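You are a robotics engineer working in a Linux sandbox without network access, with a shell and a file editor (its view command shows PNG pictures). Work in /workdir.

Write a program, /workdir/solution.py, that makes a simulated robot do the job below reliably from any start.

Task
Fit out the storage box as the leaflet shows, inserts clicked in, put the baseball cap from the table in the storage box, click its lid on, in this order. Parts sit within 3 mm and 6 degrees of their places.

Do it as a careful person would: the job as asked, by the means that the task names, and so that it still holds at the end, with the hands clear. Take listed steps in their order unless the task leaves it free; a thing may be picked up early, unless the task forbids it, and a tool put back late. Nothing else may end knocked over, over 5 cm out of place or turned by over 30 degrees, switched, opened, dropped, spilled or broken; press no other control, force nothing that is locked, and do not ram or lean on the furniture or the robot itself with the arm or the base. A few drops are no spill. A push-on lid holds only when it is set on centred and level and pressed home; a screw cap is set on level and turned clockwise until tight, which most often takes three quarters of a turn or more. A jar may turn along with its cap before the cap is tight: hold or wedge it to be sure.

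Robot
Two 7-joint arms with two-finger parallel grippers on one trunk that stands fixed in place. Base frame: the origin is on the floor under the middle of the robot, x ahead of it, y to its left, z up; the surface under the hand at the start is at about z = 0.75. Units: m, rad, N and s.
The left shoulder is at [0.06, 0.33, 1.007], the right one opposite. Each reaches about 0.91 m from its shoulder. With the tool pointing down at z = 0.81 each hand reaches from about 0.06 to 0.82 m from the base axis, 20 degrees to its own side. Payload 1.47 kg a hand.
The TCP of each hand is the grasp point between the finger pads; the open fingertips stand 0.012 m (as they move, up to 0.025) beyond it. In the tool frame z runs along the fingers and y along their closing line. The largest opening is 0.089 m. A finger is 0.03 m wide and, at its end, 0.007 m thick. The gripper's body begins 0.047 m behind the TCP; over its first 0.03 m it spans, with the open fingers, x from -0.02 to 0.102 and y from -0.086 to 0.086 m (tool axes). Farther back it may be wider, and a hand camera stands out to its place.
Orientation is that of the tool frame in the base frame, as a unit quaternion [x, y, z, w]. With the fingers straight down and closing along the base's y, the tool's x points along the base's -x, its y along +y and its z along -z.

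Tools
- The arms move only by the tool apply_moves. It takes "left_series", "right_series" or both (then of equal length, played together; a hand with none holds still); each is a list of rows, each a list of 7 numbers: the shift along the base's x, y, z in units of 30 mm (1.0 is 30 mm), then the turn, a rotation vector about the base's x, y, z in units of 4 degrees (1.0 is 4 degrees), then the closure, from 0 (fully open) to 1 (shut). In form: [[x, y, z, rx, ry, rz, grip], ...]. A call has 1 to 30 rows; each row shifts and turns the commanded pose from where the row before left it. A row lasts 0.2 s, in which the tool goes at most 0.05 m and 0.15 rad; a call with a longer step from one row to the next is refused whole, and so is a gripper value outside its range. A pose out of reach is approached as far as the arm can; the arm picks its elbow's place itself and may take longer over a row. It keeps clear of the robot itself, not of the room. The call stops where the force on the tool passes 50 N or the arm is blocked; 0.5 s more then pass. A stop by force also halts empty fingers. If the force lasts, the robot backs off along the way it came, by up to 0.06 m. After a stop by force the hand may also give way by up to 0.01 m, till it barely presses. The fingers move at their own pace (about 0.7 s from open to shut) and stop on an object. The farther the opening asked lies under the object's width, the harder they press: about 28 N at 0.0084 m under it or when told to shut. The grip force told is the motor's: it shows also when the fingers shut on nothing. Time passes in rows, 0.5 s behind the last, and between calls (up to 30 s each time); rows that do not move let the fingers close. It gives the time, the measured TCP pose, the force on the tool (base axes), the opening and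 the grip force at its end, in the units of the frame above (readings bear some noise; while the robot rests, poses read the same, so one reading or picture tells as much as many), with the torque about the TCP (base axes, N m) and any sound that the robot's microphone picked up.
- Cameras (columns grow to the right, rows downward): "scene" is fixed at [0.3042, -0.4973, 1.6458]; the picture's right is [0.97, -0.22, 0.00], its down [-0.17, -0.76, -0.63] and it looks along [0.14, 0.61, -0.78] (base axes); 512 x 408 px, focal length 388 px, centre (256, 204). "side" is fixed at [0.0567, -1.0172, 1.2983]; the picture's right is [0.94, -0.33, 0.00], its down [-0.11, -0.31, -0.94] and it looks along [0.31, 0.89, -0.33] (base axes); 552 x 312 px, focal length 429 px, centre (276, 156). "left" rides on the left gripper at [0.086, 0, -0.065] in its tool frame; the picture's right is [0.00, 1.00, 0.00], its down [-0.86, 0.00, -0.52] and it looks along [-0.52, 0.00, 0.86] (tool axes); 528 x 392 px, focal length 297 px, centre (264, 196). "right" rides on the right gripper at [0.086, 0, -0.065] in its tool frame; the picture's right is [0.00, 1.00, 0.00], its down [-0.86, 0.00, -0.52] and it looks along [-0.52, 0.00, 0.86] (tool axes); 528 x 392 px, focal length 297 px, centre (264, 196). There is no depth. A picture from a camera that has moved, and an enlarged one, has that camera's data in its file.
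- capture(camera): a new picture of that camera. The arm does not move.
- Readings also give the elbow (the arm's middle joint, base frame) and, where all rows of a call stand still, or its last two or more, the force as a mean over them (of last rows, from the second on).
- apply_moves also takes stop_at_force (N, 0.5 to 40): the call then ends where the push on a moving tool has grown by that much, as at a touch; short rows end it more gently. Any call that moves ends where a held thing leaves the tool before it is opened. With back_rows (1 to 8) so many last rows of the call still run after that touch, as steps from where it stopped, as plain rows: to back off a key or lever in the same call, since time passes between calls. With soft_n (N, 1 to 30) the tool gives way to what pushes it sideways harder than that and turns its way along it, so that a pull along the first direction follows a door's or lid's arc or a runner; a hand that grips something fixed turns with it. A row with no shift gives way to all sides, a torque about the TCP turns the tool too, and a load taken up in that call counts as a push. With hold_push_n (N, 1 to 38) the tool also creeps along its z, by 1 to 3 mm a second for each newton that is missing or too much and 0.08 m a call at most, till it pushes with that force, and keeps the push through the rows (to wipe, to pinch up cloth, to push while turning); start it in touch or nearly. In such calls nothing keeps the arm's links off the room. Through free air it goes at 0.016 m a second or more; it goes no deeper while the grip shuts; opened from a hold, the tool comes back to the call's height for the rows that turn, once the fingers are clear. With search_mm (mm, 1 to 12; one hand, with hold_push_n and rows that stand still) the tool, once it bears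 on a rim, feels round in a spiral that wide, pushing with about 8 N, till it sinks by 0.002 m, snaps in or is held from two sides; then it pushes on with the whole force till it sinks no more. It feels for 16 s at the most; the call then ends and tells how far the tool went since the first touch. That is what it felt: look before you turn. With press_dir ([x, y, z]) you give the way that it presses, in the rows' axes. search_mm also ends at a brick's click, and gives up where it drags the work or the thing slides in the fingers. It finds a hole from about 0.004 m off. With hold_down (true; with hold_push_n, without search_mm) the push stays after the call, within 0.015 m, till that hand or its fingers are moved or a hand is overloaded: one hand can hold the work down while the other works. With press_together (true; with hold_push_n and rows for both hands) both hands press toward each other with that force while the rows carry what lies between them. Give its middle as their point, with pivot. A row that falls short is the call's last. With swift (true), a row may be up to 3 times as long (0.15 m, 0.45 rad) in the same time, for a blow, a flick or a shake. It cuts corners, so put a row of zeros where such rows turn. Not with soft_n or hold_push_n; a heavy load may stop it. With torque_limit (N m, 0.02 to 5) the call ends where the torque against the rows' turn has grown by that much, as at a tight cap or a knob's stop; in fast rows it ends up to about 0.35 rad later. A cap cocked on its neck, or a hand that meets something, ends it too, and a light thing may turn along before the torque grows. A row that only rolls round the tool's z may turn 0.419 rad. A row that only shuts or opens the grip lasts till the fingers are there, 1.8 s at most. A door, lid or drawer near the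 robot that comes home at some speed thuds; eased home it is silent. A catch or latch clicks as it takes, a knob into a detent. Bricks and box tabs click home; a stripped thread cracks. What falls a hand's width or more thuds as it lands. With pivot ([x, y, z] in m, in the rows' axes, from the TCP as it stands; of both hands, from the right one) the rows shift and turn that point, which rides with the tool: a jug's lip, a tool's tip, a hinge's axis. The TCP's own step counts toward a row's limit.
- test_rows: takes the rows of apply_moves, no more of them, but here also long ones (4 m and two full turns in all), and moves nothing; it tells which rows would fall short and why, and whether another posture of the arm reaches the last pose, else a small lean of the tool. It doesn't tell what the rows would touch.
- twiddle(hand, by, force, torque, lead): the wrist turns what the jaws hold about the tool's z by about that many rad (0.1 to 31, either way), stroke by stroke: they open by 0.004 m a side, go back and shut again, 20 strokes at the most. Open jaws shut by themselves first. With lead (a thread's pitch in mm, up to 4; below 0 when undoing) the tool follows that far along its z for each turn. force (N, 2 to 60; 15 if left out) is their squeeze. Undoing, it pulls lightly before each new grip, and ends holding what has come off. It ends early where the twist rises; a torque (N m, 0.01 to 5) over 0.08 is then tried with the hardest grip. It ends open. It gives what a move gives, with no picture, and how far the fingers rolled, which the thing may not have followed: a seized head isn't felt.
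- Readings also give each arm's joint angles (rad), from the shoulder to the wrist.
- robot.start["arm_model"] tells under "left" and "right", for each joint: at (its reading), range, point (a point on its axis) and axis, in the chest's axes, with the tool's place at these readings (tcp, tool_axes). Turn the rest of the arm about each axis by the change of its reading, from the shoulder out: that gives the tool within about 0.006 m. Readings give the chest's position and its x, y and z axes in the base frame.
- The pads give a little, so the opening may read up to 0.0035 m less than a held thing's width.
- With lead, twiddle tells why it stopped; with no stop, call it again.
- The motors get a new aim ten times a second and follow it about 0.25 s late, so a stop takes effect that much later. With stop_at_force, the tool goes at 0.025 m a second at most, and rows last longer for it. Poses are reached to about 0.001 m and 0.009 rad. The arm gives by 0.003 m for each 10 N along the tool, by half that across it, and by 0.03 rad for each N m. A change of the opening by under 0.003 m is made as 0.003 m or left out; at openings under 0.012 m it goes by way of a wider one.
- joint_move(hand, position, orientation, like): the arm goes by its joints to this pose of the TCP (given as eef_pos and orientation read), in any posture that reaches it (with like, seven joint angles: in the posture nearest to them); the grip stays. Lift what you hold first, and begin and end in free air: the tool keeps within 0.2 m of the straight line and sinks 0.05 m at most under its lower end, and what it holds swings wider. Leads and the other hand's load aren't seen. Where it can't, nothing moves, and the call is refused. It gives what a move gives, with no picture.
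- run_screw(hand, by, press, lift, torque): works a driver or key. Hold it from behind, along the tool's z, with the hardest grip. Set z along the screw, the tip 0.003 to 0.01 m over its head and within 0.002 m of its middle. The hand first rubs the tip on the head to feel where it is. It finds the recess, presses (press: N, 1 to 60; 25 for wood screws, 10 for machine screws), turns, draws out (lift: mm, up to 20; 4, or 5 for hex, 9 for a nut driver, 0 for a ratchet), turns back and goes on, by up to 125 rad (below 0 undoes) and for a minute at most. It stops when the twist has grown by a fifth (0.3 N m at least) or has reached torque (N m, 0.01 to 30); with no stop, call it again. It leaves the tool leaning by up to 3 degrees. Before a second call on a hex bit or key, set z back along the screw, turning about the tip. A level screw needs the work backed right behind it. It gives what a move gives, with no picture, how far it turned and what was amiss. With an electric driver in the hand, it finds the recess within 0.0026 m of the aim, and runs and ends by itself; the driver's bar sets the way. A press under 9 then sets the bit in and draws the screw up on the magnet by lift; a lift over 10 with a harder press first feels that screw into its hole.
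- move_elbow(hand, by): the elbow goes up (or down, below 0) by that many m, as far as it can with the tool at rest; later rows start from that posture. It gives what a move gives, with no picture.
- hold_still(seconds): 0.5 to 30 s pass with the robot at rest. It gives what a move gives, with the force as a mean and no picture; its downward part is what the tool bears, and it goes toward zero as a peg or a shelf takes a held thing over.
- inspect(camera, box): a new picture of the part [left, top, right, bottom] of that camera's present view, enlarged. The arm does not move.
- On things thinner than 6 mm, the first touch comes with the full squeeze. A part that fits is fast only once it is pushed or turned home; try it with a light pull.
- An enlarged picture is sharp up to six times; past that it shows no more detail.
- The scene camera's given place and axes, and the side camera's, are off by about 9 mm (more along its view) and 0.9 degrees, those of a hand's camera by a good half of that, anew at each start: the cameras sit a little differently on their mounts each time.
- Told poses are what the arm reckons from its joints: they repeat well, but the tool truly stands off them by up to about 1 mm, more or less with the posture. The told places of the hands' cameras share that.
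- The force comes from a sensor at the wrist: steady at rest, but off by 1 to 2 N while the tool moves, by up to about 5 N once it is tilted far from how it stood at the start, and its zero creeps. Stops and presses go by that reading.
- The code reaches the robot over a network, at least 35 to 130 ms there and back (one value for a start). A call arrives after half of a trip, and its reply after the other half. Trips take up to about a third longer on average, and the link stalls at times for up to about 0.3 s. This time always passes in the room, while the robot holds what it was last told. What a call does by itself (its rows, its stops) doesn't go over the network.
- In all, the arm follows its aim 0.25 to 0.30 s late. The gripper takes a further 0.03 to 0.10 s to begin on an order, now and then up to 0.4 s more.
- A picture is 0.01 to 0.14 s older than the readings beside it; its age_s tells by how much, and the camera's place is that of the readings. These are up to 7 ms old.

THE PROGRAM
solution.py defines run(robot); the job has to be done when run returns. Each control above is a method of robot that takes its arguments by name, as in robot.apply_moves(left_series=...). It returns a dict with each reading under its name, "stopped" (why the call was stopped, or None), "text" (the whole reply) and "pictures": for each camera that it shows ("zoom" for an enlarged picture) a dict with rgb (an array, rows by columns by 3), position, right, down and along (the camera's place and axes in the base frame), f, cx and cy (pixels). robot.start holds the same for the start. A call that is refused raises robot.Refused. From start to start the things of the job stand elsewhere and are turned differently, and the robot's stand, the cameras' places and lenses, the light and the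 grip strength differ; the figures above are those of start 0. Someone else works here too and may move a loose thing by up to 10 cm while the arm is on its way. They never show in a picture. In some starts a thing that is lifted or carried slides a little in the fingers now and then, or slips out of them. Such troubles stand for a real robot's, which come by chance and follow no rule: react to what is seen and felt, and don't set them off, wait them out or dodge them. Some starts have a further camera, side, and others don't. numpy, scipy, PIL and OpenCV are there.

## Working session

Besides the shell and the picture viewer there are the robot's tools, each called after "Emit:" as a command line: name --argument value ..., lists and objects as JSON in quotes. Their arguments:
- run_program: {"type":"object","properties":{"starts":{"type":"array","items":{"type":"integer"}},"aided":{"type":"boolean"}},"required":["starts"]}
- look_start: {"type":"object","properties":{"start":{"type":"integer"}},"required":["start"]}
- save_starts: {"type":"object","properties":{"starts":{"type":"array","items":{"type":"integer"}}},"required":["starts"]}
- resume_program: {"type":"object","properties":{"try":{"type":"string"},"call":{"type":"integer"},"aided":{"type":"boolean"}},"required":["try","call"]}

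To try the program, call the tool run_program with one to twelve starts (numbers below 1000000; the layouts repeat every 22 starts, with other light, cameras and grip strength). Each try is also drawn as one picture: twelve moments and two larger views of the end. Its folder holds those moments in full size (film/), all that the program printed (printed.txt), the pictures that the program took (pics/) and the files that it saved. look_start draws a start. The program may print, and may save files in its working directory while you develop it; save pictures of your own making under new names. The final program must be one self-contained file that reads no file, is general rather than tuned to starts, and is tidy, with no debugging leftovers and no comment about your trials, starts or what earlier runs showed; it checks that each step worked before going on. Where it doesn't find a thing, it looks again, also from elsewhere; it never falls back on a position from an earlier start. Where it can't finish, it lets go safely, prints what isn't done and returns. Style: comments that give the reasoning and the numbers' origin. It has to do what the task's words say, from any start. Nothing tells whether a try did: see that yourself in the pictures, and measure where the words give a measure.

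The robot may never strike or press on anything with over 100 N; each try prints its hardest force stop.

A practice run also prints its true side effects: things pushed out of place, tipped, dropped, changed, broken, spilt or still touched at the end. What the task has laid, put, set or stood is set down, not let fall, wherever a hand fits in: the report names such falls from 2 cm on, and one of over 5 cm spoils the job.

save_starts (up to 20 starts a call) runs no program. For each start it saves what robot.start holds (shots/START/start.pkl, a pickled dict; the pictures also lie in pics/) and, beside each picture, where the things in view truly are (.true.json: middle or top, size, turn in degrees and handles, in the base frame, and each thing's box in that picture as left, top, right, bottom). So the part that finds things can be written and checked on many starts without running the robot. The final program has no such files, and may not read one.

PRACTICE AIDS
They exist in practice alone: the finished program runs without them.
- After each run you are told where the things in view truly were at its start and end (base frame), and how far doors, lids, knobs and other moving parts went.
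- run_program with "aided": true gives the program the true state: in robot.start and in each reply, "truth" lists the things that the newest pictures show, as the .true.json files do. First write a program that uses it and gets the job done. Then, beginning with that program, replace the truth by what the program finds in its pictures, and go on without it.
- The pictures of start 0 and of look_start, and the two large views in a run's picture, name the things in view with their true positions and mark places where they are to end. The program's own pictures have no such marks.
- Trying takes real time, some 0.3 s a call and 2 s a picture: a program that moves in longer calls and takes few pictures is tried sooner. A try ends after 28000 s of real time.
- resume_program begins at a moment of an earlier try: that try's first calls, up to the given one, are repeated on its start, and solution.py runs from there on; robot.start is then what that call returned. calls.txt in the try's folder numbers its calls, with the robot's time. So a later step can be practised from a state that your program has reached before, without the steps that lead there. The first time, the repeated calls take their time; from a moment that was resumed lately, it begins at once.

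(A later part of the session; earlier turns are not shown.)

View /workdir/v/a.png

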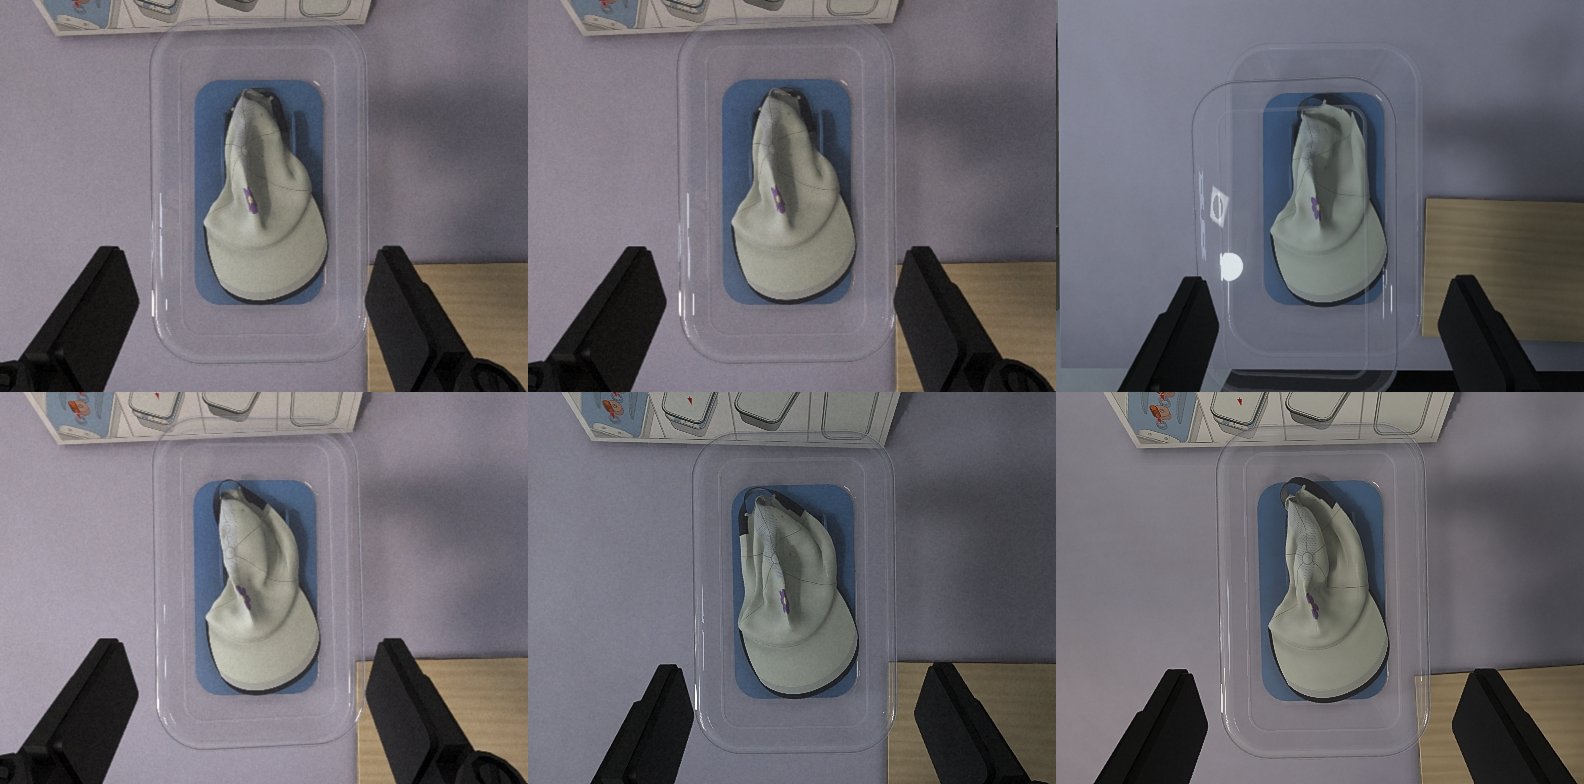

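```bash
cd /workdir; wc -l src/*.py; ls
```

```text
  413 src/a_base.py
  312 src/b_find.py
  271 src/c_arm.py
  288 src/d_plan.py
  633 src/e_job.py
 1917 total
ba.npy
ba.py
build.py
col.py
crop.py
dev.py
dev2.py
exp
fing.npy
fing.py
kin.py
lay.py
lib0.py
mont.py
off.py
peg.py
pics
pr.py
runs
shots
solution.py
src
src_v1
src_v2
src_v3
src_v4
start0
t1.py
t10.py
t11.py
t12.py
t13.py
t14.py
t15.py
t16.py
t17.py
t18.py
t19.py
t2.py
t20.py
t21.py
t22.py
t23.py
t24.py
t25.py
t26.py
t27.py
t28.py
t3.py
t4.py
t5.py
t6.py
t7.py
t8.py
t9.py
tv.sh
v
vis0.py
```

```bash
cd /workdir; cat src/a_base.py
```

```text
from functools import lru_cache, partial
from itertools import islice, product, takewhile

import cv2
import numpy as np
from scipy.ndimage import gaussian_filter1d, map_coordinates
from scipy.optimize import least_squares
from scipy.spatial.transform import Rotation

MM = 0.001
UP = np.array([0.0, 0.0, 1.0])
TABLE = 0.75                  # height of the table top, from the task


class Trouble(Exception):
    """A step did not work out; the message says what was seen or felt."""


class Slip(Trouble):
    """What a hand held has left it."""


# ---------------------------------------------------------------- geometry

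def unit(v):
    v = np.asarray(v, float)
    return v / np.linalg.norm(v, axis=-1, keepdims=True)


def heading(degrees):
    """Level unit vector, counted from the base's x towards its y."""
    return np.array([np.cos(np.radians(degrees)), np.sin(np.radians(degrees)), 0.0])


def bearing(v):
    return np.degrees(np.arctan2(v[1], v[0]))


def apart(a, b):
    """Distance between two points as seen from above."""
    return np.hypot(a[0] - b[0], a[1] - b[1])


def wrap(degrees, period=360):
    return (degrees + period / 2) % period - period / 2


def turn(axis, degrees):
    return Rotation.from_rotvec(np.radians(degrees) * unit(axis)).as_matrix()


def angle_between(a, b):
    return np.degrees(np.arccos(np.clip(unit(a) @ unit(b), -1, 1)))


def axes_from(z, x):
    """Rotation whose z is given and whose x lies as near to the given x as it can."""
    z = unit(z)
    x = unit(x - z * (z @ x))
    return np.c_[x, np.cross(z, x), z]


class Pose:
    """A rigid frame; calling it takes points from that frame into the outer one."""

    def __init__(self, R=None, t=(0, 0, 0)):
        self.R = np.eye(3) if R is None else np.asarray(R, float)
        self.t = np.array(t, float)

    @staticmethod
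    def level(x, y, z, yaw=0.0):
        return Pose(turn(UP, yaw), (x, y, z))

    def __call__(self, points):
        return np.asarray(points, float) @ self.R.T + self.t

    def __mul__(self, other):
        return Pose(self.R @ other.R, self(other.t))

    def inverse(self):
        return Pose(self.R.T, -self.t @ self.R)

    def shifted(self, by):
        return Pose(self.R, self.t + by)

    def nudged(self, step):
        """Shifted by step[:3] and turned by the rotation vector step[3:], both in its own axes."""
        return self * Pose(Rotation.from_rotvec(step[3:]).as_matrix(), step[:3])

    @property
    def yaw(self):
        return bearing(self.R[:, 0])

    @property
    def tilt(self):
        return angle_between(self.R[:, 2], UP)


def circle(radius, z, centre=(0, 0), count=32):
    """Points of a level circle and their outward normals."""
    normals = np.array([heading(a) for a in np.arange(count) * 360 / count])
    return normals * radius + [*centre, z], normals


def rounded_rectangle(half_x, half_y, radius, z, step=0.006):
    """Points of a level rounded rectangle and their outward normals, in order round it."""
    points, normals = [], []
    corners = np.array([[1, 1, 0], [-1, 1, 0], [-1, -1, 0], [1, -1, 0]]) * [half_x - radius, half_y - radius, 0]
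    for k, corner in enumerate(corners):
        count = max(2, int(radius * np.pi / 2 / step))
        for a in 90 * (k + (np.arange(count) + 0.5) / count):
            points.append(corner + radius * heading(a))
            normals.append(heading(a))
        side = corners[(k + 1) % 4] - corner
        count = int(np.linalg.norm(side) / step)
        for share in (np.arange(count) + 0.5) / count:
            points.append(corner + share * side + radius * heading(90 * (k + 1)))
            normals.append(heading(90 * (k + 1)))
    return np.array(points) + z * UP, np.array(normals)


# ---------------------------------------------------------------- the gripper's shape

OPEN_GAP = 0.0888


def tip_depth(gap):
    """How far the fingertips stand beyond the TCP. Each finger swings on a 55 mm link,
    which gives the 12 mm (open) to 25 mm of the robot's description."""
    return np.sqrt(0.055 ** 2 - (gap / 2 - 0.0089) ** 2) - 0.030


def finger_blocks(gap):
    """Boxes (low corner, high corner) in the tool frame round the pads and what backs them."""
    y, tip = gap / 2, tip_depth(gap)
    one = np.array([[[-0.015, y, tip - 0.040], [0.016, y + 0.007, tip - 0.004]],
                    [[-0.012, y, tip - 0.004], [0.012, y + 0.007, tip]],
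                    [[-0.008, y, tip - 0.062], [0.008, y + 0.0145, tip - 0.015]],
                    [[-0.014, y, tip - 0.068], [0.014, y + 0.022, tip - 0.042]]])
    return np.r_[one, np.sort(one * [1, -1, 1], axis=1)]


def block_corners(blocks):
    pick = np.array([[i, j, k] for i in (0, 1) for j in (0, 1) for k in (0, 1)])
    return blocks[:, pick, [0, 1, 2]]


# ---------------------------------------------------------------- pictures

# The hand camera in the tool frame, from the robot's description.
MOUNT = Pose(axes_from([-0.5173, 0, 0.8558], np.array([0.0, 1, 0])), (0.0864, 0, -0.065))


class Eye:
    """What is known of one hand camera: how it really sits and how it renders the table's colour."""

    def __init__(self):
        self.mount = MOUNT
        self.white = np.zeros(2)


class View:
    """One picture, with the camera's place and the channels that edges are looked for in."""

    def __init__(self, picture, eye, tcp=(0, 0, 0), gap=OPEN_GAP):
        # The camera is placed from the TCP's reading, so that what it sees is in the terms the arm moves in.
        u, _, v = np.linalg.svd(np.c_[picture["right"], picture["down"], picture["along"]])
        self.tool = Pose(u @ v @ MOUNT.R.T, tcp)
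        self.camera = self.tool * eye.mount
        self.focal = picture["f"]
        self.centre = np.array([picture["cx"], picture["cy"]]) - 0.5
        self.rgb = picture["rgb"].astype(np.float32)
        self.grey = self.rgb.mean(axis=2)
        # Log ratios to green hardly change with shade; the table's own are taken as white.
        # The 4 counts keep the grain of dark pixels from passing for colour.
        log = np.log(cv2.GaussianBlur(self.rgb, (0, 0), 0.6) + 4)
        self.red = log[..., 0] - log[..., 1] - np.float32(eye.white[0])
        self.blue = log[..., 2] - log[..., 1] - np.float32(eye.white[1])
        # For placing an edge a channel has to be linear. This one is nil on the wood, lit or shaded.
        self.warmth = self.rgb[..., 0] - np.float32(np.exp(eye.white[0] + 0.1)) * self.rgb[..., 1]
        hidden = np.zeros(self.grey.shape, np.uint8)
        for corners in block_corners(finger_blocks(gap)):
            outline = cv2.convexHull(np.round(self.project(self.tool(corners))).astype(np.int32))
            cv2.fillConvexPoly(hidden, outline, 1)
        self.free = 1 - cv2.dilate(hidden, np.ones((5, 5), np.uint8)).astype(np.float32)

    def project(self, points):
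        local = (points - self.camera.t) @ self.camera.R
        return self.focal * local[..., :2] / np.maximum(local[..., 2:], 0.005) + self.centre

    def ray(self, pixels):
        plane = (np.asarray(pixels, float) - self.centre) / self.focal
        return np.concatenate([plane, np.ones_like(plane[..., :1])], -1) @ self.camera.R.T

    def at_height(self, pixels, z):
        ray = self.ray(pixels)
        return self.camera.t + ray * (z - self.camera.t[2]) / ray[..., 2:]

    def pixel_size(self, point):
        return (point - self.camera.t) @ self.camera.R[:, 2] / self.focal

    @staticmethod
    def sample(channel, pixels):
        return map_coordinates(channel, [pixels[..., 1], pixels[..., 0]], order=1)

    def shows(self, points):
        """Which points lie in the picture and not behind a finger."""
        return self.sample(self.free, self.project(points)) > 0.99

    def colour_mask(self, red, blue):
        """Pixels whose two colour ratios lie in the given ranges."""
        inside = (red[0] < self.red) & (self.red < red[1]) & (blue[0] < self.blue) & (self.blue < blue[1])
        return inside * self.free


class Map:
    """A view redrawn as seen from straight above, true to scale at one height. Rows run along y.
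    All maps of a view cover the same ground."""

    def __init__(self, view, z, cell, reach=0.6):
        height, width = view.grey.shape
        rays = view.ray([[0, 0], [width, 0], [0, height], [width, height]])
        rays[:, 2] = np.minimum(rays[:, 2], -0.05)
        foot = view.camera.t[:2]
        spread = np.clip(rays[:, :2] * (TABLE - view.camera.t[2]) / rays[:, 2:], -reach, reach)
        self.origin, self.cell, self.z = foot + spread.min(axis=0), cell, z
        columns, rows = (np.ptp(spread, axis=0) / cell).astype(int)
        pixels = view.project(self.point(*np.meshgrid(np.arange(columns), np.arange(rows))))
        self.pixels = np.clip(pixels, -9, 9999).astype(np.float32)
        self.free = self.of(view.free) > 0.99

    def point(self, column, row):
        return np.stack([self.origin[0] + column * self.cell, self.origin[1] + row * self.cell,
                         np.full(np.shape(row), self.z)], -1)

    def of(self, channel):
        return cv2.remap(channel.astype(np.float32), self.pixels, None, cv2.INTER_LINEAR)

    def disc_mean(self, image, outer, inner=0.0):
        """Mean of a map over a disc, or over the band between two radii, round each cell."""
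        span = np.arange(-int(outer / self.cell), int(outer / self.cell) + 1) * self.cell
        radius = np.hypot(*np.meshgrid(span, span))
        kernel = ((radius <= outer) & (radius >= inner)).astype(np.float32)
        return cv2.filter2D(image.astype(np.float32), -1, kernel / kernel.sum(), borderType=cv2.BORDER_CONSTANT)

    def drawn(self, points, yaw, filled=False):
        """A kernel for filter2D that holds an outline (or all inside it), turned by yaw and summing to 1."""
        half = int(np.linalg.norm(points[:, :2], axis=1).max() / self.cell) + 2
        kernel = np.zeros((2 * half + 1, 2 * half + 1), np.uint8)
        corners = np.round(16 * ((points @ turn(UP, yaw).T)[:, :2] / self.cell + half)).astype(np.int32)
        if filled:
            cv2.fillPoly(kernel, [corners], 255, shift=4)
        else:
            cv2.polylines(kernel, [corners], True, 255, lineType=cv2.LINE_AA, shift=4)
        return kernel.astype(np.float32) / kernel.sum()

    def best_places(self, layers, yaws, most, filled=False):
        """Level poses at which outlines cover most of their maps, best first; layers are (map, outline) pairs."""
        best, best_yaw = np.full(self.free.shape, -1.0), np.zeros(self.free.shape)
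        for yaw in yaws:
            score = sum(cv2.filter2D(image, -1, self.drawn(points, yaw, filled), borderType=cv2.BORDER_CONSTANT)
                        for image, points in layers)
            best_yaw[score > best] = yaw
            best = np.maximum(best, score)
        return [Pose.level(*p, self.value(best_yaw, p)) for p in self.peaks(best, 1e-4, 0.015, most)]

    def value(self, image, point):
        """A map's value at a point; the nearest one, for a point off the map."""
        column, row = np.round((point[:2] - self.origin) / self.cell).astype(int)
        return image[np.clip(row, 0, image.shape[0] - 1), np.clip(column, 0, image.shape[1] - 1)]

    def peaks(self, score, least, spacing, most=12):
        """Places of the highest scores over the least one, no nearer to each other than given."""
        score, found = np.array(score, np.float32), []
        while len(found) < most:
            _, best, _, cell = cv2.minMaxLoc(score)
            if best < least:
                break
            found.append(self.point(*cell))
            cv2.circle(score, cell, int(spacing / self.cell), least - 1, -1)
        return found


# ---------------------------------------------------------------- fitting outlines

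def find_edges(channel, pixels, normals, reach, kind):
    """Look along each normal for the strongest feature, to a fraction of a pixel.
    kind: 'fall' or 'rise' for a step going outward, 'bright' or 'dark' for a thin line.
    Gives the offsets and the features' strengths (0 where there is none in reach)."""
    steps = np.arange(-reach - 3, reach + 3.01, 0.25)
    line = pixels[:, None] + steps[:, None] * normals[:, None]
    along = normals[:, None, ::-1] * [-1, 1]
    profile = sum(View.sample(channel, line + k * along) for k in (-2, -1, 0, 1, 2)) / 5
    if kind in ("fall", "rise"):
        response = gaussian_filter1d(profile, 3.0, axis=1, order=1) * (4 if kind == "rise" else -4)
    else:
        response = gaussian_filter1d(profile, 3.6, axis=1, order=2, truncate=6) * (16 if kind == "dark" else -16)
    best = response[:, 12:-12].argmax(axis=1) + 12
    before, top, after = (response[np.arange(len(best)), best + k] for k in (-1, 0, 1))
    fraction = np.clip(0.5 * (before - after) / np.minimum(before - 2 * top + after, -1e-9), -1, 1)
    return steps[best] + 0.25 * fraction, top * (top >= before) * (top >= after)


class Contour:
    """Model points with outward normals, and the feature that a picture has there."""

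    def __init__(self, points, normals, channel, kind, least, tangents=None):
        self.points, self.normals, self.channel, self.kind, self.least = points, normals, channel, kind, least
        self.tangents = np.cross(UP, normals) if tangents is None else tangents

    def match(self, view, pose, reach):
        """Model points, pixels found for them, normals in the picture, and how many were in view."""
        pixels = view.project(pose(self.points))
        along = view.project(pose(self.points + 1e-4 * self.tangents)) - pixels
        outward = view.project(pose(self.points + 1e-4 * self.normals)) - pixels
        normals = unit(along[:, ::-1] * [1, -1] + 1e-12)
        normals *= np.where((normals * outward).sum(axis=1) < 0, -1, 1)[:, None]
        offsets, strengths = find_edges(self.channel, pixels, normals, reach, self.kind)
        found = pixels + offsets[:, None] * normals
        seen = np.all([view.sample(view.free, pixels + k * normals) > 0.99 for k in (-3, 3)], axis=0)
        good = seen & (strengths > self.least)
        good &= np.all([view.sample(view.free, found + k * normals) > 0.99 for k in (-2, 2)], axis=0)
        return self.points[good], found[good], normals[good], seen.sum()


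def silhouette(view, pose, vertices, channel, least, count=48):
    """The outline of a convex solid in this view, as a contour where the channel falls outward."""
    pixels = view.project(pose(vertices))
    order = cv2.convexHull(pixels.astype(np.float32), returnPoints=False)[:, 0]
    loop = vertices[np.r_[order, order[0]]]
    run = np.r_[0, np.cumsum(np.linalg.norm(np.diff(pixels[np.r_[order, order[0]]], axis=0), axis=1))]
    marks = (np.arange(count) + 0.5) * run[-1] / count
    points = np.stack([np.interp(marks, run, loop[:, k]) for k in range(3)], axis=1)
    tangents = unit(np.diff(loop, axis=0)[np.searchsorted(run, marks) - 1])
    return Contour(points, unit(points - vertices.mean(axis=0)), channel, "fall", least, tangents)


def fit_pose(views, guess, contours, leeway, reaches):
    """Move a guessed pose till the model's contours lie on the pictures' edges.
    contours(view, pose) gives the model; leeway tells how far the guess may be off along and about
    its own axes (m, degrees; 0 holds that one); reaches are the search widths in pixels, coarse to fine.
    Gives the pose, the share of visible points that agree within a pixel, and their number."""
    leeway = np.array(leeway, float) * np.repeat([1, np.pi / 180], 3)
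    loose = leeway > 0
    spread = np.zeros(loose.sum())

    def posed(x):
        step = np.zeros(6)
        step[loose] = x * leeway[loose]
        return guess.nudged(step)

    def misses(x):
        pose = posed(x)
        return np.concatenate([((view.project(pose(points)) - found) * normals).sum(axis=1)
                               for view, points, found, normals, _ in matches])

    for reach in reaches:
        pose = posed(spread)
        matches = [(view, *contour.match(view, pose, reach)) for view in views for contour in contours(view, pose)]
        # Reweighted Gauss-Newton steps: stray edges count less and less, and the guess holds what is not seen.
        scale = max(0.4, reach / 4)
        for _ in range(6):
            miss = misses(spread)
            slope = np.stack([(misses(spread + 1e-3 * e) - miss) / 1e-3 for e in np.eye(len(spread))], axis=1)
            weighted = slope.T / (1 + (miss / scale) ** 2) / scale ** 2
            spread -= np.linalg.solve(weighted @ slope + np.eye(len(spread)), weighted @ miss + spread)
    agreeing = int((np.abs(misses(spread)) < 1).sum())
    return posed(spread), agreeing / max(1, sum(match[-1] for match in matches)), agreeing


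# Straight stretches of an open finger's outline as the hand camera sees it: both ends (mm, tool frame)
# and the number of points taken on each. They were measured against a camera of known place.
FINGER_OUTLINE = [((15.62, 51.39, 6), (15.62, 51.40, -4), 12), ((14.66, 47, 10.99), (14.66, 49.5, 10.99), 5),
                  ((10, 44.53, 11.21), (-11, 44.53, 11.21), 18), ((-14.48, 44.26, 7), (-14.48, 44.29, -22), 24),
                  ((7.54, 58.38, -4), (7.54, 58.40, -24), 18)]


def calibrate(eye, pictures):
    """Find how the camera really sits from the open fingers, which stand at a known place in every
    picture: black against the mean of the changing backgrounds. Tells whether that worked."""
    points = np.concatenate([np.linspace(a, b, n) for a, b, n in FINGER_OUTLINE]) * MM
    tangents = np.concatenate([np.tile(unit(np.subtract(b, a)), (n, 1)) for a, b, n in FINGER_OUTLINE])
    normals = unit(points - [0.008, 0.047, -0.005])
    points, tangents, normals = (np.r_[v, v * [1, -1, 1]] for v in (points, tangents, normals))
    view = View(dict(pictures[0], rgb=np.mean([p["rgb"] for p in pictures], axis=0)), Eye())
    view.free[:] = 1
    view.camera = Pose()
    # First a grid over the mount's shift, scored by the step in brightness across the outline.
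    soft = np.log(cv2.GaussianBlur(view.grey, (0, 0), 1.5) + 10)
    grid = np.stack(np.meshgrid(np.arange(-14, 15), np.arange(-14, 15), np.arange(-20, 21, 2)), -1).reshape(-1, 3) * MM
    tool = MOUNT.inverse()
    along = view.project(tool(points + 1e-4 * tangents)) - view.project(tool(points))
    across = unit(along[:, ::-1] * [1, -1])
    across *= np.sign((across * (view.project(tool(points + 1e-4 * normals)) - view.project(tool(points)))).sum(1))[:, None]
    pixels = view.project(tool(points[::3]) + grid[:, None])
    inner, outer = (view.sample(soft, pixels + k * across[::3]) for k in (-3, 3))
    best = grid[(np.clip(outer - inner, -1, 1) * (inner > 0)).sum(axis=1).argmax()]
    outline = Contour(points, normals, view.grey, "rise", 4, tangents)
    tool, share, _ = fit_pose([view], tool.shifted(best), lambda *_: [outline], [0.005] * 3 + [1] * 3, (5, 3, 2, 2))
    eye.mount = tool.inverse()
    return share > 0.6


def balance(eye, picture):
    """Take the table's colour as white. It is the commonest nearly grey colour in a view from above."""
    eye.white = np.zeros(2)
    view = View(picture, eye)
    colours = np.stack([cv2.blur(c, (5, 5))[(view.free > 0) & (view.grey > 45)] for c in (view.red, view.blue)], 1)
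    white = np.array([0.03, 0.07])         # the lilac table under neutral light
    for radius in (0.15, 0.08, 0.05):
        near = colours[np.linalg.norm(colours - white, axis=1) < radius]
        white = np.median(near, axis=0) if len(near) else white
    eye.white = white
```

```bash
cd /workdir; cat src/b_find.py
```

```text
# ---------------------------------------------------------------- the things (sizes as measured in pictures)

BOARD = 0.008                 # thickness of the wooden board that the parts are laid out on
BOARD_OUTLINE = rounded_rectangle(0.240, 0.100, 0.001, BOARD)

# The crown support, from the middle of its underside; its y points to the end with the ribs.
PLATE = 0.002
SUPPORT_SIZE = (0.0879, 0.154, 0.0365)              # half width, half length, corner radius
SOCKETS = [(0, -0.036), (0, 0.050)]
SOCKET_TOP = 0.0114
RING_PEGS = [(0, 0.008), (0, 0.092)]
REST_SEAT = (0, -0.098)                             # midway between its two pegs
RIB_X, RIB_SPAN, RIB_TOP = 0.045, (-0.008, 0.110), 0.042
SUPPORT_OUTLINE = rounded_rectangle(*SUPPORT_SIZE, PLATE)
SOCKET_MOUTHS = [np.concatenate(v) for v in zip(*(circle(0.01046, SOCKET_TOP, c, 24) for c in SOCKETS))]

# The box and the lid are clear. What shows of them are thin lines, where the plastic bends.
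BOX_FLOOR, BOX_RIM = 0.003, 0.100
BOX_LINES = [(rounded_rectangle(0.0766, 0.1427, 0.0217, 0.0012), "bright"),
             (rounded_rectangle(0.1072, 0.1744, 0.0456, 0.0965), "bright")]
LID_SIZE, LID_TOP = (0.1165, 0.1835, 0.055), 0.015
LID_LINES = [(rounded_rectangle(0.0804, 0.1481, 0.0206, 0.0121), "bright"),
             (rounded_rectangle(0.1150, 0.1802, 0.0536, 0.0054), "dark")]

# Colours, as ranges of the log ratios red/green and blue/green less the table's.
BLUE = ((-0.9, -0.14), (0.07, 0.7))
CEDAR = ((0.36, 0.8), (-0.58, -0.15))
ORANGE = ((0.42, 1.1), (-1.6, -0.62))
WOOD = ((0.0, 0.25), (-0.55, -0.2))
LILAC = ((-0.08, 0.08), (-0.06, 0.1))
PALE = ((-0.12, 0.06), (-0.2, -0.03))
GREEN = ((-0.17, -0.01), (-0.28, -0.06))
PURPLE = ((0.08, 0.45), (0.08, 0.55))


def find_board(views):
    """The board's pose, or None. Its place matters because parts lie both on it and right beside it."""
    def contours(view, _):
        return [Contour(*BOARD_OUTLINE, (view.rgb[..., 1] - view.rgb[..., 2]) / (view.grey + 10), "fall", 0.02)]

    guesses = []
    for view in views:
        chart = Map(view, TABLE + BOARD, 0.005)
        score = chart.of(view.colour_mask(*WOOD)) - chart.of(view.colour_mask(*LILAC))
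        guesses += chart.best_places([(score, BOARD_OUTLINE[0])], range(0, 180, 3), 1, filled=True)
    fits = [fit_pose(views, Pose.level(*guess.t[:2], TABLE, guess.yaw), contours, [0.02, 0.02, 0, 0, 0, 4], (14, 6, 3, 2))
            for guess in guesses]
    pose, _, count = max(fits, key=lambda fit: fit[2], default=(None, 0, 0))
    return pose if count > 50 else None


class Cap:
    """The cap as it lies: its outline, a place on its crown to pinch, and the direction from brim to back."""

    def __init__(self, outline, pinch, yaw):
        self.outline, self.pinch, self.yaw = outline, pinch, yaw
        self.t = (outline.min(axis=0) + outline.max(axis=0)) / 2


def find_cap(view, allowed, z=TABLE + 0.02):
    """The cap, or None. allowed(points) tells where it may lie: the leaflet and the floor are as pale as it is."""
    chart = Map(view, z, 0.002)
    points = chart.point(*np.indices(chart.free.shape)[::-1])
    green, purple = (chart.of(view.colour_mask(*colour)) * allowed(points) for colour in (GREEN, PURPLE))
    cloth = chart.disc_mean(green + purple, 0.008) > 0.55
    # The flower on the crown's front, 28 mm across, is near the cap's centre of weight.
    flowers = chart.peaks(chart.disc_mean(purple, 0.012) * (chart.disc_mean(green, 0.035, 0.02) > 0.5), 0.25, 0.03, 1)
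    if flowers:
        cloth &= np.linalg.norm(points - flowers[0], axis=2) < 0.165
    count, labels, stats, _ = cv2.connectedComponentsWithStats(cloth.astype(np.uint8))
    areas = stats[:, cv2.CC_STAT_AREA] * chart.cell ** 2
    label = chart.value(labels, flowers[0]) if flowers else np.argmax(areas * (np.arange(count) > 0))
    # Spread out it covers 0.033 m^2; the brim rest, which is near in colour, a tenth of that.
    if label == 0 or not 0.011 < areas[label] < 0.05:
        return None
    cloth = points[labels == label]
    middle = cloth.mean(axis=0)
    longest = np.linalg.eigh(np.cov(cloth[:, :2].T))[1][:, 1]
    # The brim's end is blunt and the back tapers, so the cloth is skewed towards the back.
    yaw = bearing(longest * np.sign((((cloth - middle)[:, :2] @ longest) ** 3).sum()))
    outline = cloth[cv2.convexHull(cloth[:, :2].astype(np.float32), returnPoints=False)[:, 0]]
    return Cap(outline, flowers[0] if flowers else middle, yaw)


def support_contours(view, pose, sockets=True):
    points, normals = SUPPORT_OUTLINE
    # Where the plate's edge faces the camera, its lower rim is the outline.
    facing = ((pose.inverse()(view.camera.t) - points) * normals).sum(axis=1) > 0
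    blueness = (view.rgb[..., 2] - view.rgb[..., 0]) / (view.rgb.sum(axis=2) + 30)
    contours = [Contour(points - np.outer(facing, PLATE * UP), normals, blueness, "fall", 0.012)]
    if sockets:
        contours.append(Contour(*SOCKET_MOUTHS, view.grey, "rise", 1.5))
    return contours


def find_support(view):
    """The support's pose, or None. Part of it may be hidden, by the cap or a finger."""
    chart = Map(view, TABLE + BOARD, 0.004)
    blue = chart.of(view.colour_mask(*BLUE))
    if blue.sum() * chart.cell ** 2 < 0.015:                  # under a third of the plate
        return None
    bare = chart.free * (1 - blue)
    guesses = chart.best_places([(np.float32(blue - 0.3 * bare), SUPPORT_OUTLINE[0])], range(0, 180, 3), 1, filled=True)
    if not guesses:
        return None
    pose, share, count = fit_pose([view], guesses[0], lambda v, p: support_contours(v, p, False),
                                  [0.02, 0.02, 0.004, 1, 1, 5], (12, 6, 3, 2))
    # The outline is the same both ways round; the sockets' and ribs' edges tell the ends apart.
    log = np.log(cv2.GaussianBlur(view.grey, (0, 0), 0.8) + 10)
    steep = cv2.blur(np.hypot(cv2.Sobel(log, -1, 1, 0), cv2.Sobel(log, -1, 0, 1)), (3, 3))
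    steep *= cv2.erode(view.colour_mask((-0.9, -0.05), (0, 0.7)), np.ones((5, 5), np.uint8))
    ribs = [[x, y, z] for x in (-RIB_X, RIB_X) for y in np.linspace(*RIB_SPAN, 12)[1:-1] for z in (PLATE, 0.035)]
    marks = np.r_[SOCKET_MOUTHS[0], ribs]
    pose = max(pose, pose * Pose.level(0, 0, 0, 180), key=lambda p: view.sample(steep, view.project(p(marks))).sum())
    return pose if share > 0.4 and count > 40 else None


def line_contours(lines):
    def contours(view, _):
        return [Contour(*line, np.log(view.grey + 10), kind, 0.008) for line, kind in lines]
    return contours


def find_clear(view, lines, z, tilt=0):
    """The pose of the box or the lid by its lines, or None. Its underside is at z, and level unless a
    tilt (degrees) is allowed for."""
    log = np.log(view.grey + 10)
    fine, coarse = cv2.GaussianBlur(log, (0, 0), 0.9), cv2.GaussianBlur(log, (0, 0), 2.5)
    # The lines have some 3 % of contrast. Brighter ones count no more, and the edges of solid things not at all.
    step = np.hypot(cv2.Sobel(coarse, -1, 1, 0), cv2.Sobel(coarse, -1, 0, 1)) / 8 > 0.02
    ridges = np.minimum(np.abs(fine - coarse), 0.012) * view.free * (1 - cv2.dilate(step.astype(np.uint8), np.ones((5, 5))))
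    charts = [Map(view, z + points[0, 2], 0.002) for (points, _), _ in lines]
    layers = [(chart.of(ridges), points) for chart, ((points, _), _) in zip(charts, lines)]
    # To save time, the turns that point away from the robot are tried before the others.
    for yaws in (range(75, 106), range(106, 255)):
        fits = [fit_pose([view], Pose.level(*guess.t[:2], z, guess.yaw), line_contours(lines),
                         [0.004, 0.004, 0.002, tilt, tilt, 1.5], (5, 3, 2, 2) if tilt else (3, 2, 2))
                for guess in charts[0].best_places(layers, yaws, 8)]
        # Grain alone makes a third of the points agree, the other clear thing or one of two lines up to 0.58.
        fits = [fit for fit in fits if fit[1] > 0.62 and fit[2] > 140]
        if fits:
            pose = max(fits, key=lambda fit: fit[1])[0]
            # Both are the same either way round: their y is taken as the end that points away from the robot.
            pose = pose * Pose.level(0, 0, 0, 180 * (pose.R[0, 1] < 0))
            return pose if tilt else Pose.level(*pose.t[:2], z, pose.yaw)
    return None


def lathe(profile, count=36):
    """The corners of a round solid from its (radius, height) pairs."""
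    return np.concatenate([circle(r, z, count=count)[0] for r, z in profile])


OVER = Pose(turn([1, 0, 0], 180))


class Part:
    """An insert: its kind, its pose and how well that fitted. Each kind's frame has z along its holes or
    its axis, and its origin `middle` above the underside. Capsules and rings look the same both ways up;
    `sure` tells that z is known to point to the end that has to be on top."""

    def __init__(self, kind, pose, share=0.0, sure=False):
        self.kind, self.pose, self.share, self.sure = kind, pose, share, sure

    @classmethod
    def fitted(cls, kind, view, guesses, leeway, reaches, contours=None):
        fits = [fit_pose([view], guess, contours or kind.contours, leeway, reaches) for guess in guesses]
        pose, share, _ = max(fits, key=lambda fit: fit[1])
        return cls(kind, pose, share)

    @property
    def t(self):
        return self.pose.t

    @property
    def corners(self):
        return self.pose(self.kind.corners)

    @property
    def lying(self):
        return self.kind is Capsule and 45 < self.pose.tilt < 135

    @property
    def upside_down(self):
        return self.sure and self.pose.tilt > 135

    def follow(self, earlier):
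        """Take over which end is which from an earlier sight of the same part."""
        agreement = self.pose.R[:, 2] @ earlier.pose.R[:, 2]
        self.sure = earlier.sure and abs(agreement) > 0.5
        if agreement < -0.5:
            self.pose = self.pose * OVER

    def shows_in(self, view):
        """Whether the view has the part's colour over most of where the part should be."""
        pixels = view.project(self.pose(0.7 * self.kind.corners))
        return view.sample(view.colour_mask(*self.kind.colour), pixels).sum() > 0.5 * view.sample(view.free, pixels).sum()


# Each kind tells its width between the jaws, its outlines, and how it can slide when held: the pads fix all
# but the two shifts and the turn in their own plane.

class Support:
    name, width, middle, colour = "crown support", 0.004, 0.0, BLUE
    corners = SUPPORT_OUTLINE[0] * [1, 1, 0]
    slide = (0.001, 0.005, 0.004, 5, 0.7, 0.7)
    contours = held_contours = staticmethod(support_contours)


class Ring:
    name, width, middle, colour = "cedar ring", 0.037, 0.008, CEDAR
    corners = lathe([(0.0189, -0.008), (0.0189, 0.008)])
    slide = (0.003, 0.001, 0.003, 0.5, 4, 0)
    hole, rim = circle(0.0055, 0.008, count=20), circle(0.0189, 0.008, count=40)

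    @classmethod
    def contours(cls, view, pose):
        return [silhouette(view, pose, cls.corners, view.warmth, 1.5), Contour(*cls.hole, view.grey, "rise", 2)]

    @classmethod
    def held_contours(cls, view, pose):
        # The top lies in the gripper's shadow, darker than its side and than anything behind it.
        return cls.contours(view, pose) + [Contour(*cls.rim, np.log(view.grey + 10), "rise", 0.02)]

    @staticmethod
    def guesses(view, z):
        chart = Map(view, z + 0.012, 0.0015)
        cedar = chart.of(view.colour_mask(*CEDAR))
        # The band between hole and edge is cedar all round, which no capsule's fringe or brush handle is.
        score = chart.disc_mean(cedar, 0.016, 0.007) - 0.7 * chart.disc_mean(cedar, 0.030, 0.023)
        return [[Pose.level(*p[:2], z + 0.008)] for p in chart.peaks(score, 0.55, 0.028)]


class Capsule:
    name, width, middle, colour = "drying capsule", 0.020, 0.015, ORANGE
    corners = lathe([(0.0084, -0.015), (0.00995, -0.013), (0.00995, 0.013), (0.0084, 0.015)], 24)
    # The fingers hide its sides, so depth and tilt can't be told apart. What counts is where its foot is.
    slide = (0.004, 0.0005, 0, 0, 0, 0)

    @classmethod
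    def contours(cls, view, pose):
        return [silhouette(view, pose, cls.corners, view.warmth, 2.5)]

    @classmethod
    def held_contours(cls, view, pose):
        whole = silhouette(view, pose, cls.corners, view.warmth, 1.5, 96)
        foot = whole.points[:, 2] < -0.012
        return [Contour(whole.points[foot], whole.normals[foot], view.warmth, "fall", 1.5, whole.tangents[foot])]

    @staticmethod
    def guesses(view, z):
        chart = Map(view, z + 0.012, 0.001)
        orange = chart.of(view.colour_mask(*ORANGE))
        score = chart.disc_mean(orange, 0.013) - 1.5 * chart.disc_mean(orange, 0.032, 0.024)
        found = []
        for peak in chart.peaks(score, 0.3, 0.022):
            points = chart.point(*np.nonzero(orange > 0.5)[::-1])[:, :2]
            points = points[np.linalg.norm(points - peak[:2], axis=1) < 0.021]
            middle = points.mean(axis=0)
            longest = np.linalg.eigh(np.cov(points.T))[1][:, 1]
            lying = [Pose(axes_from(heading(bearing(longest) + a), UP), (*middle, z + 0.010)) for a in (0, -40, 40)]
            found.append(lying + [Pose.level(*middle, z + 0.015)])
        return found


class Rest:
    name, width, middle, colour = "brim rest", 0.032, 0.010, PALE
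    slide = (0.003, 0.001, 0.003, 0.5, 4, 0.5)
    corners = np.array([[s * x, y, z] for s in (-1, 1) for y in (-0.016, 0.016)
                        for x, z in ((0.055, -0.010), (0.055, -0.003), (0.046, 0.003), (0.038, 0.007), (0.029, 0.010))])
    holes = [np.concatenate(v) for v in zip(*(circle(0.0045, 0.010, (x, 0), 16) for x in (-0.022, 0.022)))]

    @classmethod
    def contours(cls, view, pose):
        return [Contour(*cls.holes, view.grey, "rise", 3)]

    held_contours = contours

    @staticmethod
    def guesses(view, z):
        chart = Map(view, z + 0.020, 0.001)
        log = chart.of(np.log(view.grey + 10))
        pale = chart.of(view.colour_mask(*PALE))
        # Two dark holes 44 mm apart, each with the pale grey top all round it.
        depth = chart.disc_mean(log, 0.011, 0.007) - chart.disc_mean(log, 0.003)
        holes = chart.peaks(depth * (chart.disc_mean(pale, 0.011, 0.007) > 0.7), 0.25, 0.012, 30)
        pairs = [(a, b) for k, a in enumerate(holes) for b in holes[:k] if abs(np.linalg.norm(a - b) - 0.044) < 0.005]
        even = np.sqrt(np.maximum(chart.disc_mean(log ** 2, 0.011) - chart.disc_mean(log, 0.011) ** 2, 0))
        return [[Pose.level(*(a + b)[:2] / 2, z + 0.010, bearing(a - b))] for a, b in pairs
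                if chart.value(even, (a + b) / 2) < 0.08]


def find_parts(kind, view, z=TABLE + BOARD / 2):
    """All parts of a kind that the view shows lying on a surface at about that height."""
    parts = [Part.fitted(kind, view, guesses, [0.004, 0.004, 0.004, 6, 6, 6], (4, 2, 2)) for guesses in kind.guesses(view, z)]
    # Two holes are little to go by, so nearly all of their rims has to agree.
    return [part for part in parts if part.share > (0.75 if kind is Rest else 0.5)]


def find_table_edge(view, lid):
    """The y of the table's left edge, which runs along x; None where the view doesn't show it.
    It is the first long step beyond the lid's right side to something darker and less blue: the floor."""
    chart = Map(view, TABLE, 0.002)
    points = chart.point(*np.indices(chart.free.shape)[::-1])[2:-2]
    use = chart.free[:-4] & chart.free[4:] & (np.abs(points[..., 0] - lid.t[0] - 0.05) < 0.18)
    darker, greyer = (np.array([np.median(fall[ok]) if ok.sum() > 40 else 0 for fall, ok in zip(m[:-4] - m[4:], use)])
                      for m in (chart.of(np.log(view.grey + 10)), chart.of(view.blue)))
    ys = points[:, 0, 1]
    steps = np.nonzero((darker > 0.07) & (greyer > 0.02) & (ys > lid.t[1] - LID_SIZE[0]))[0]
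    return ys[steps[steps < steps[0] + 4]].mean() if len(steps) else None
```

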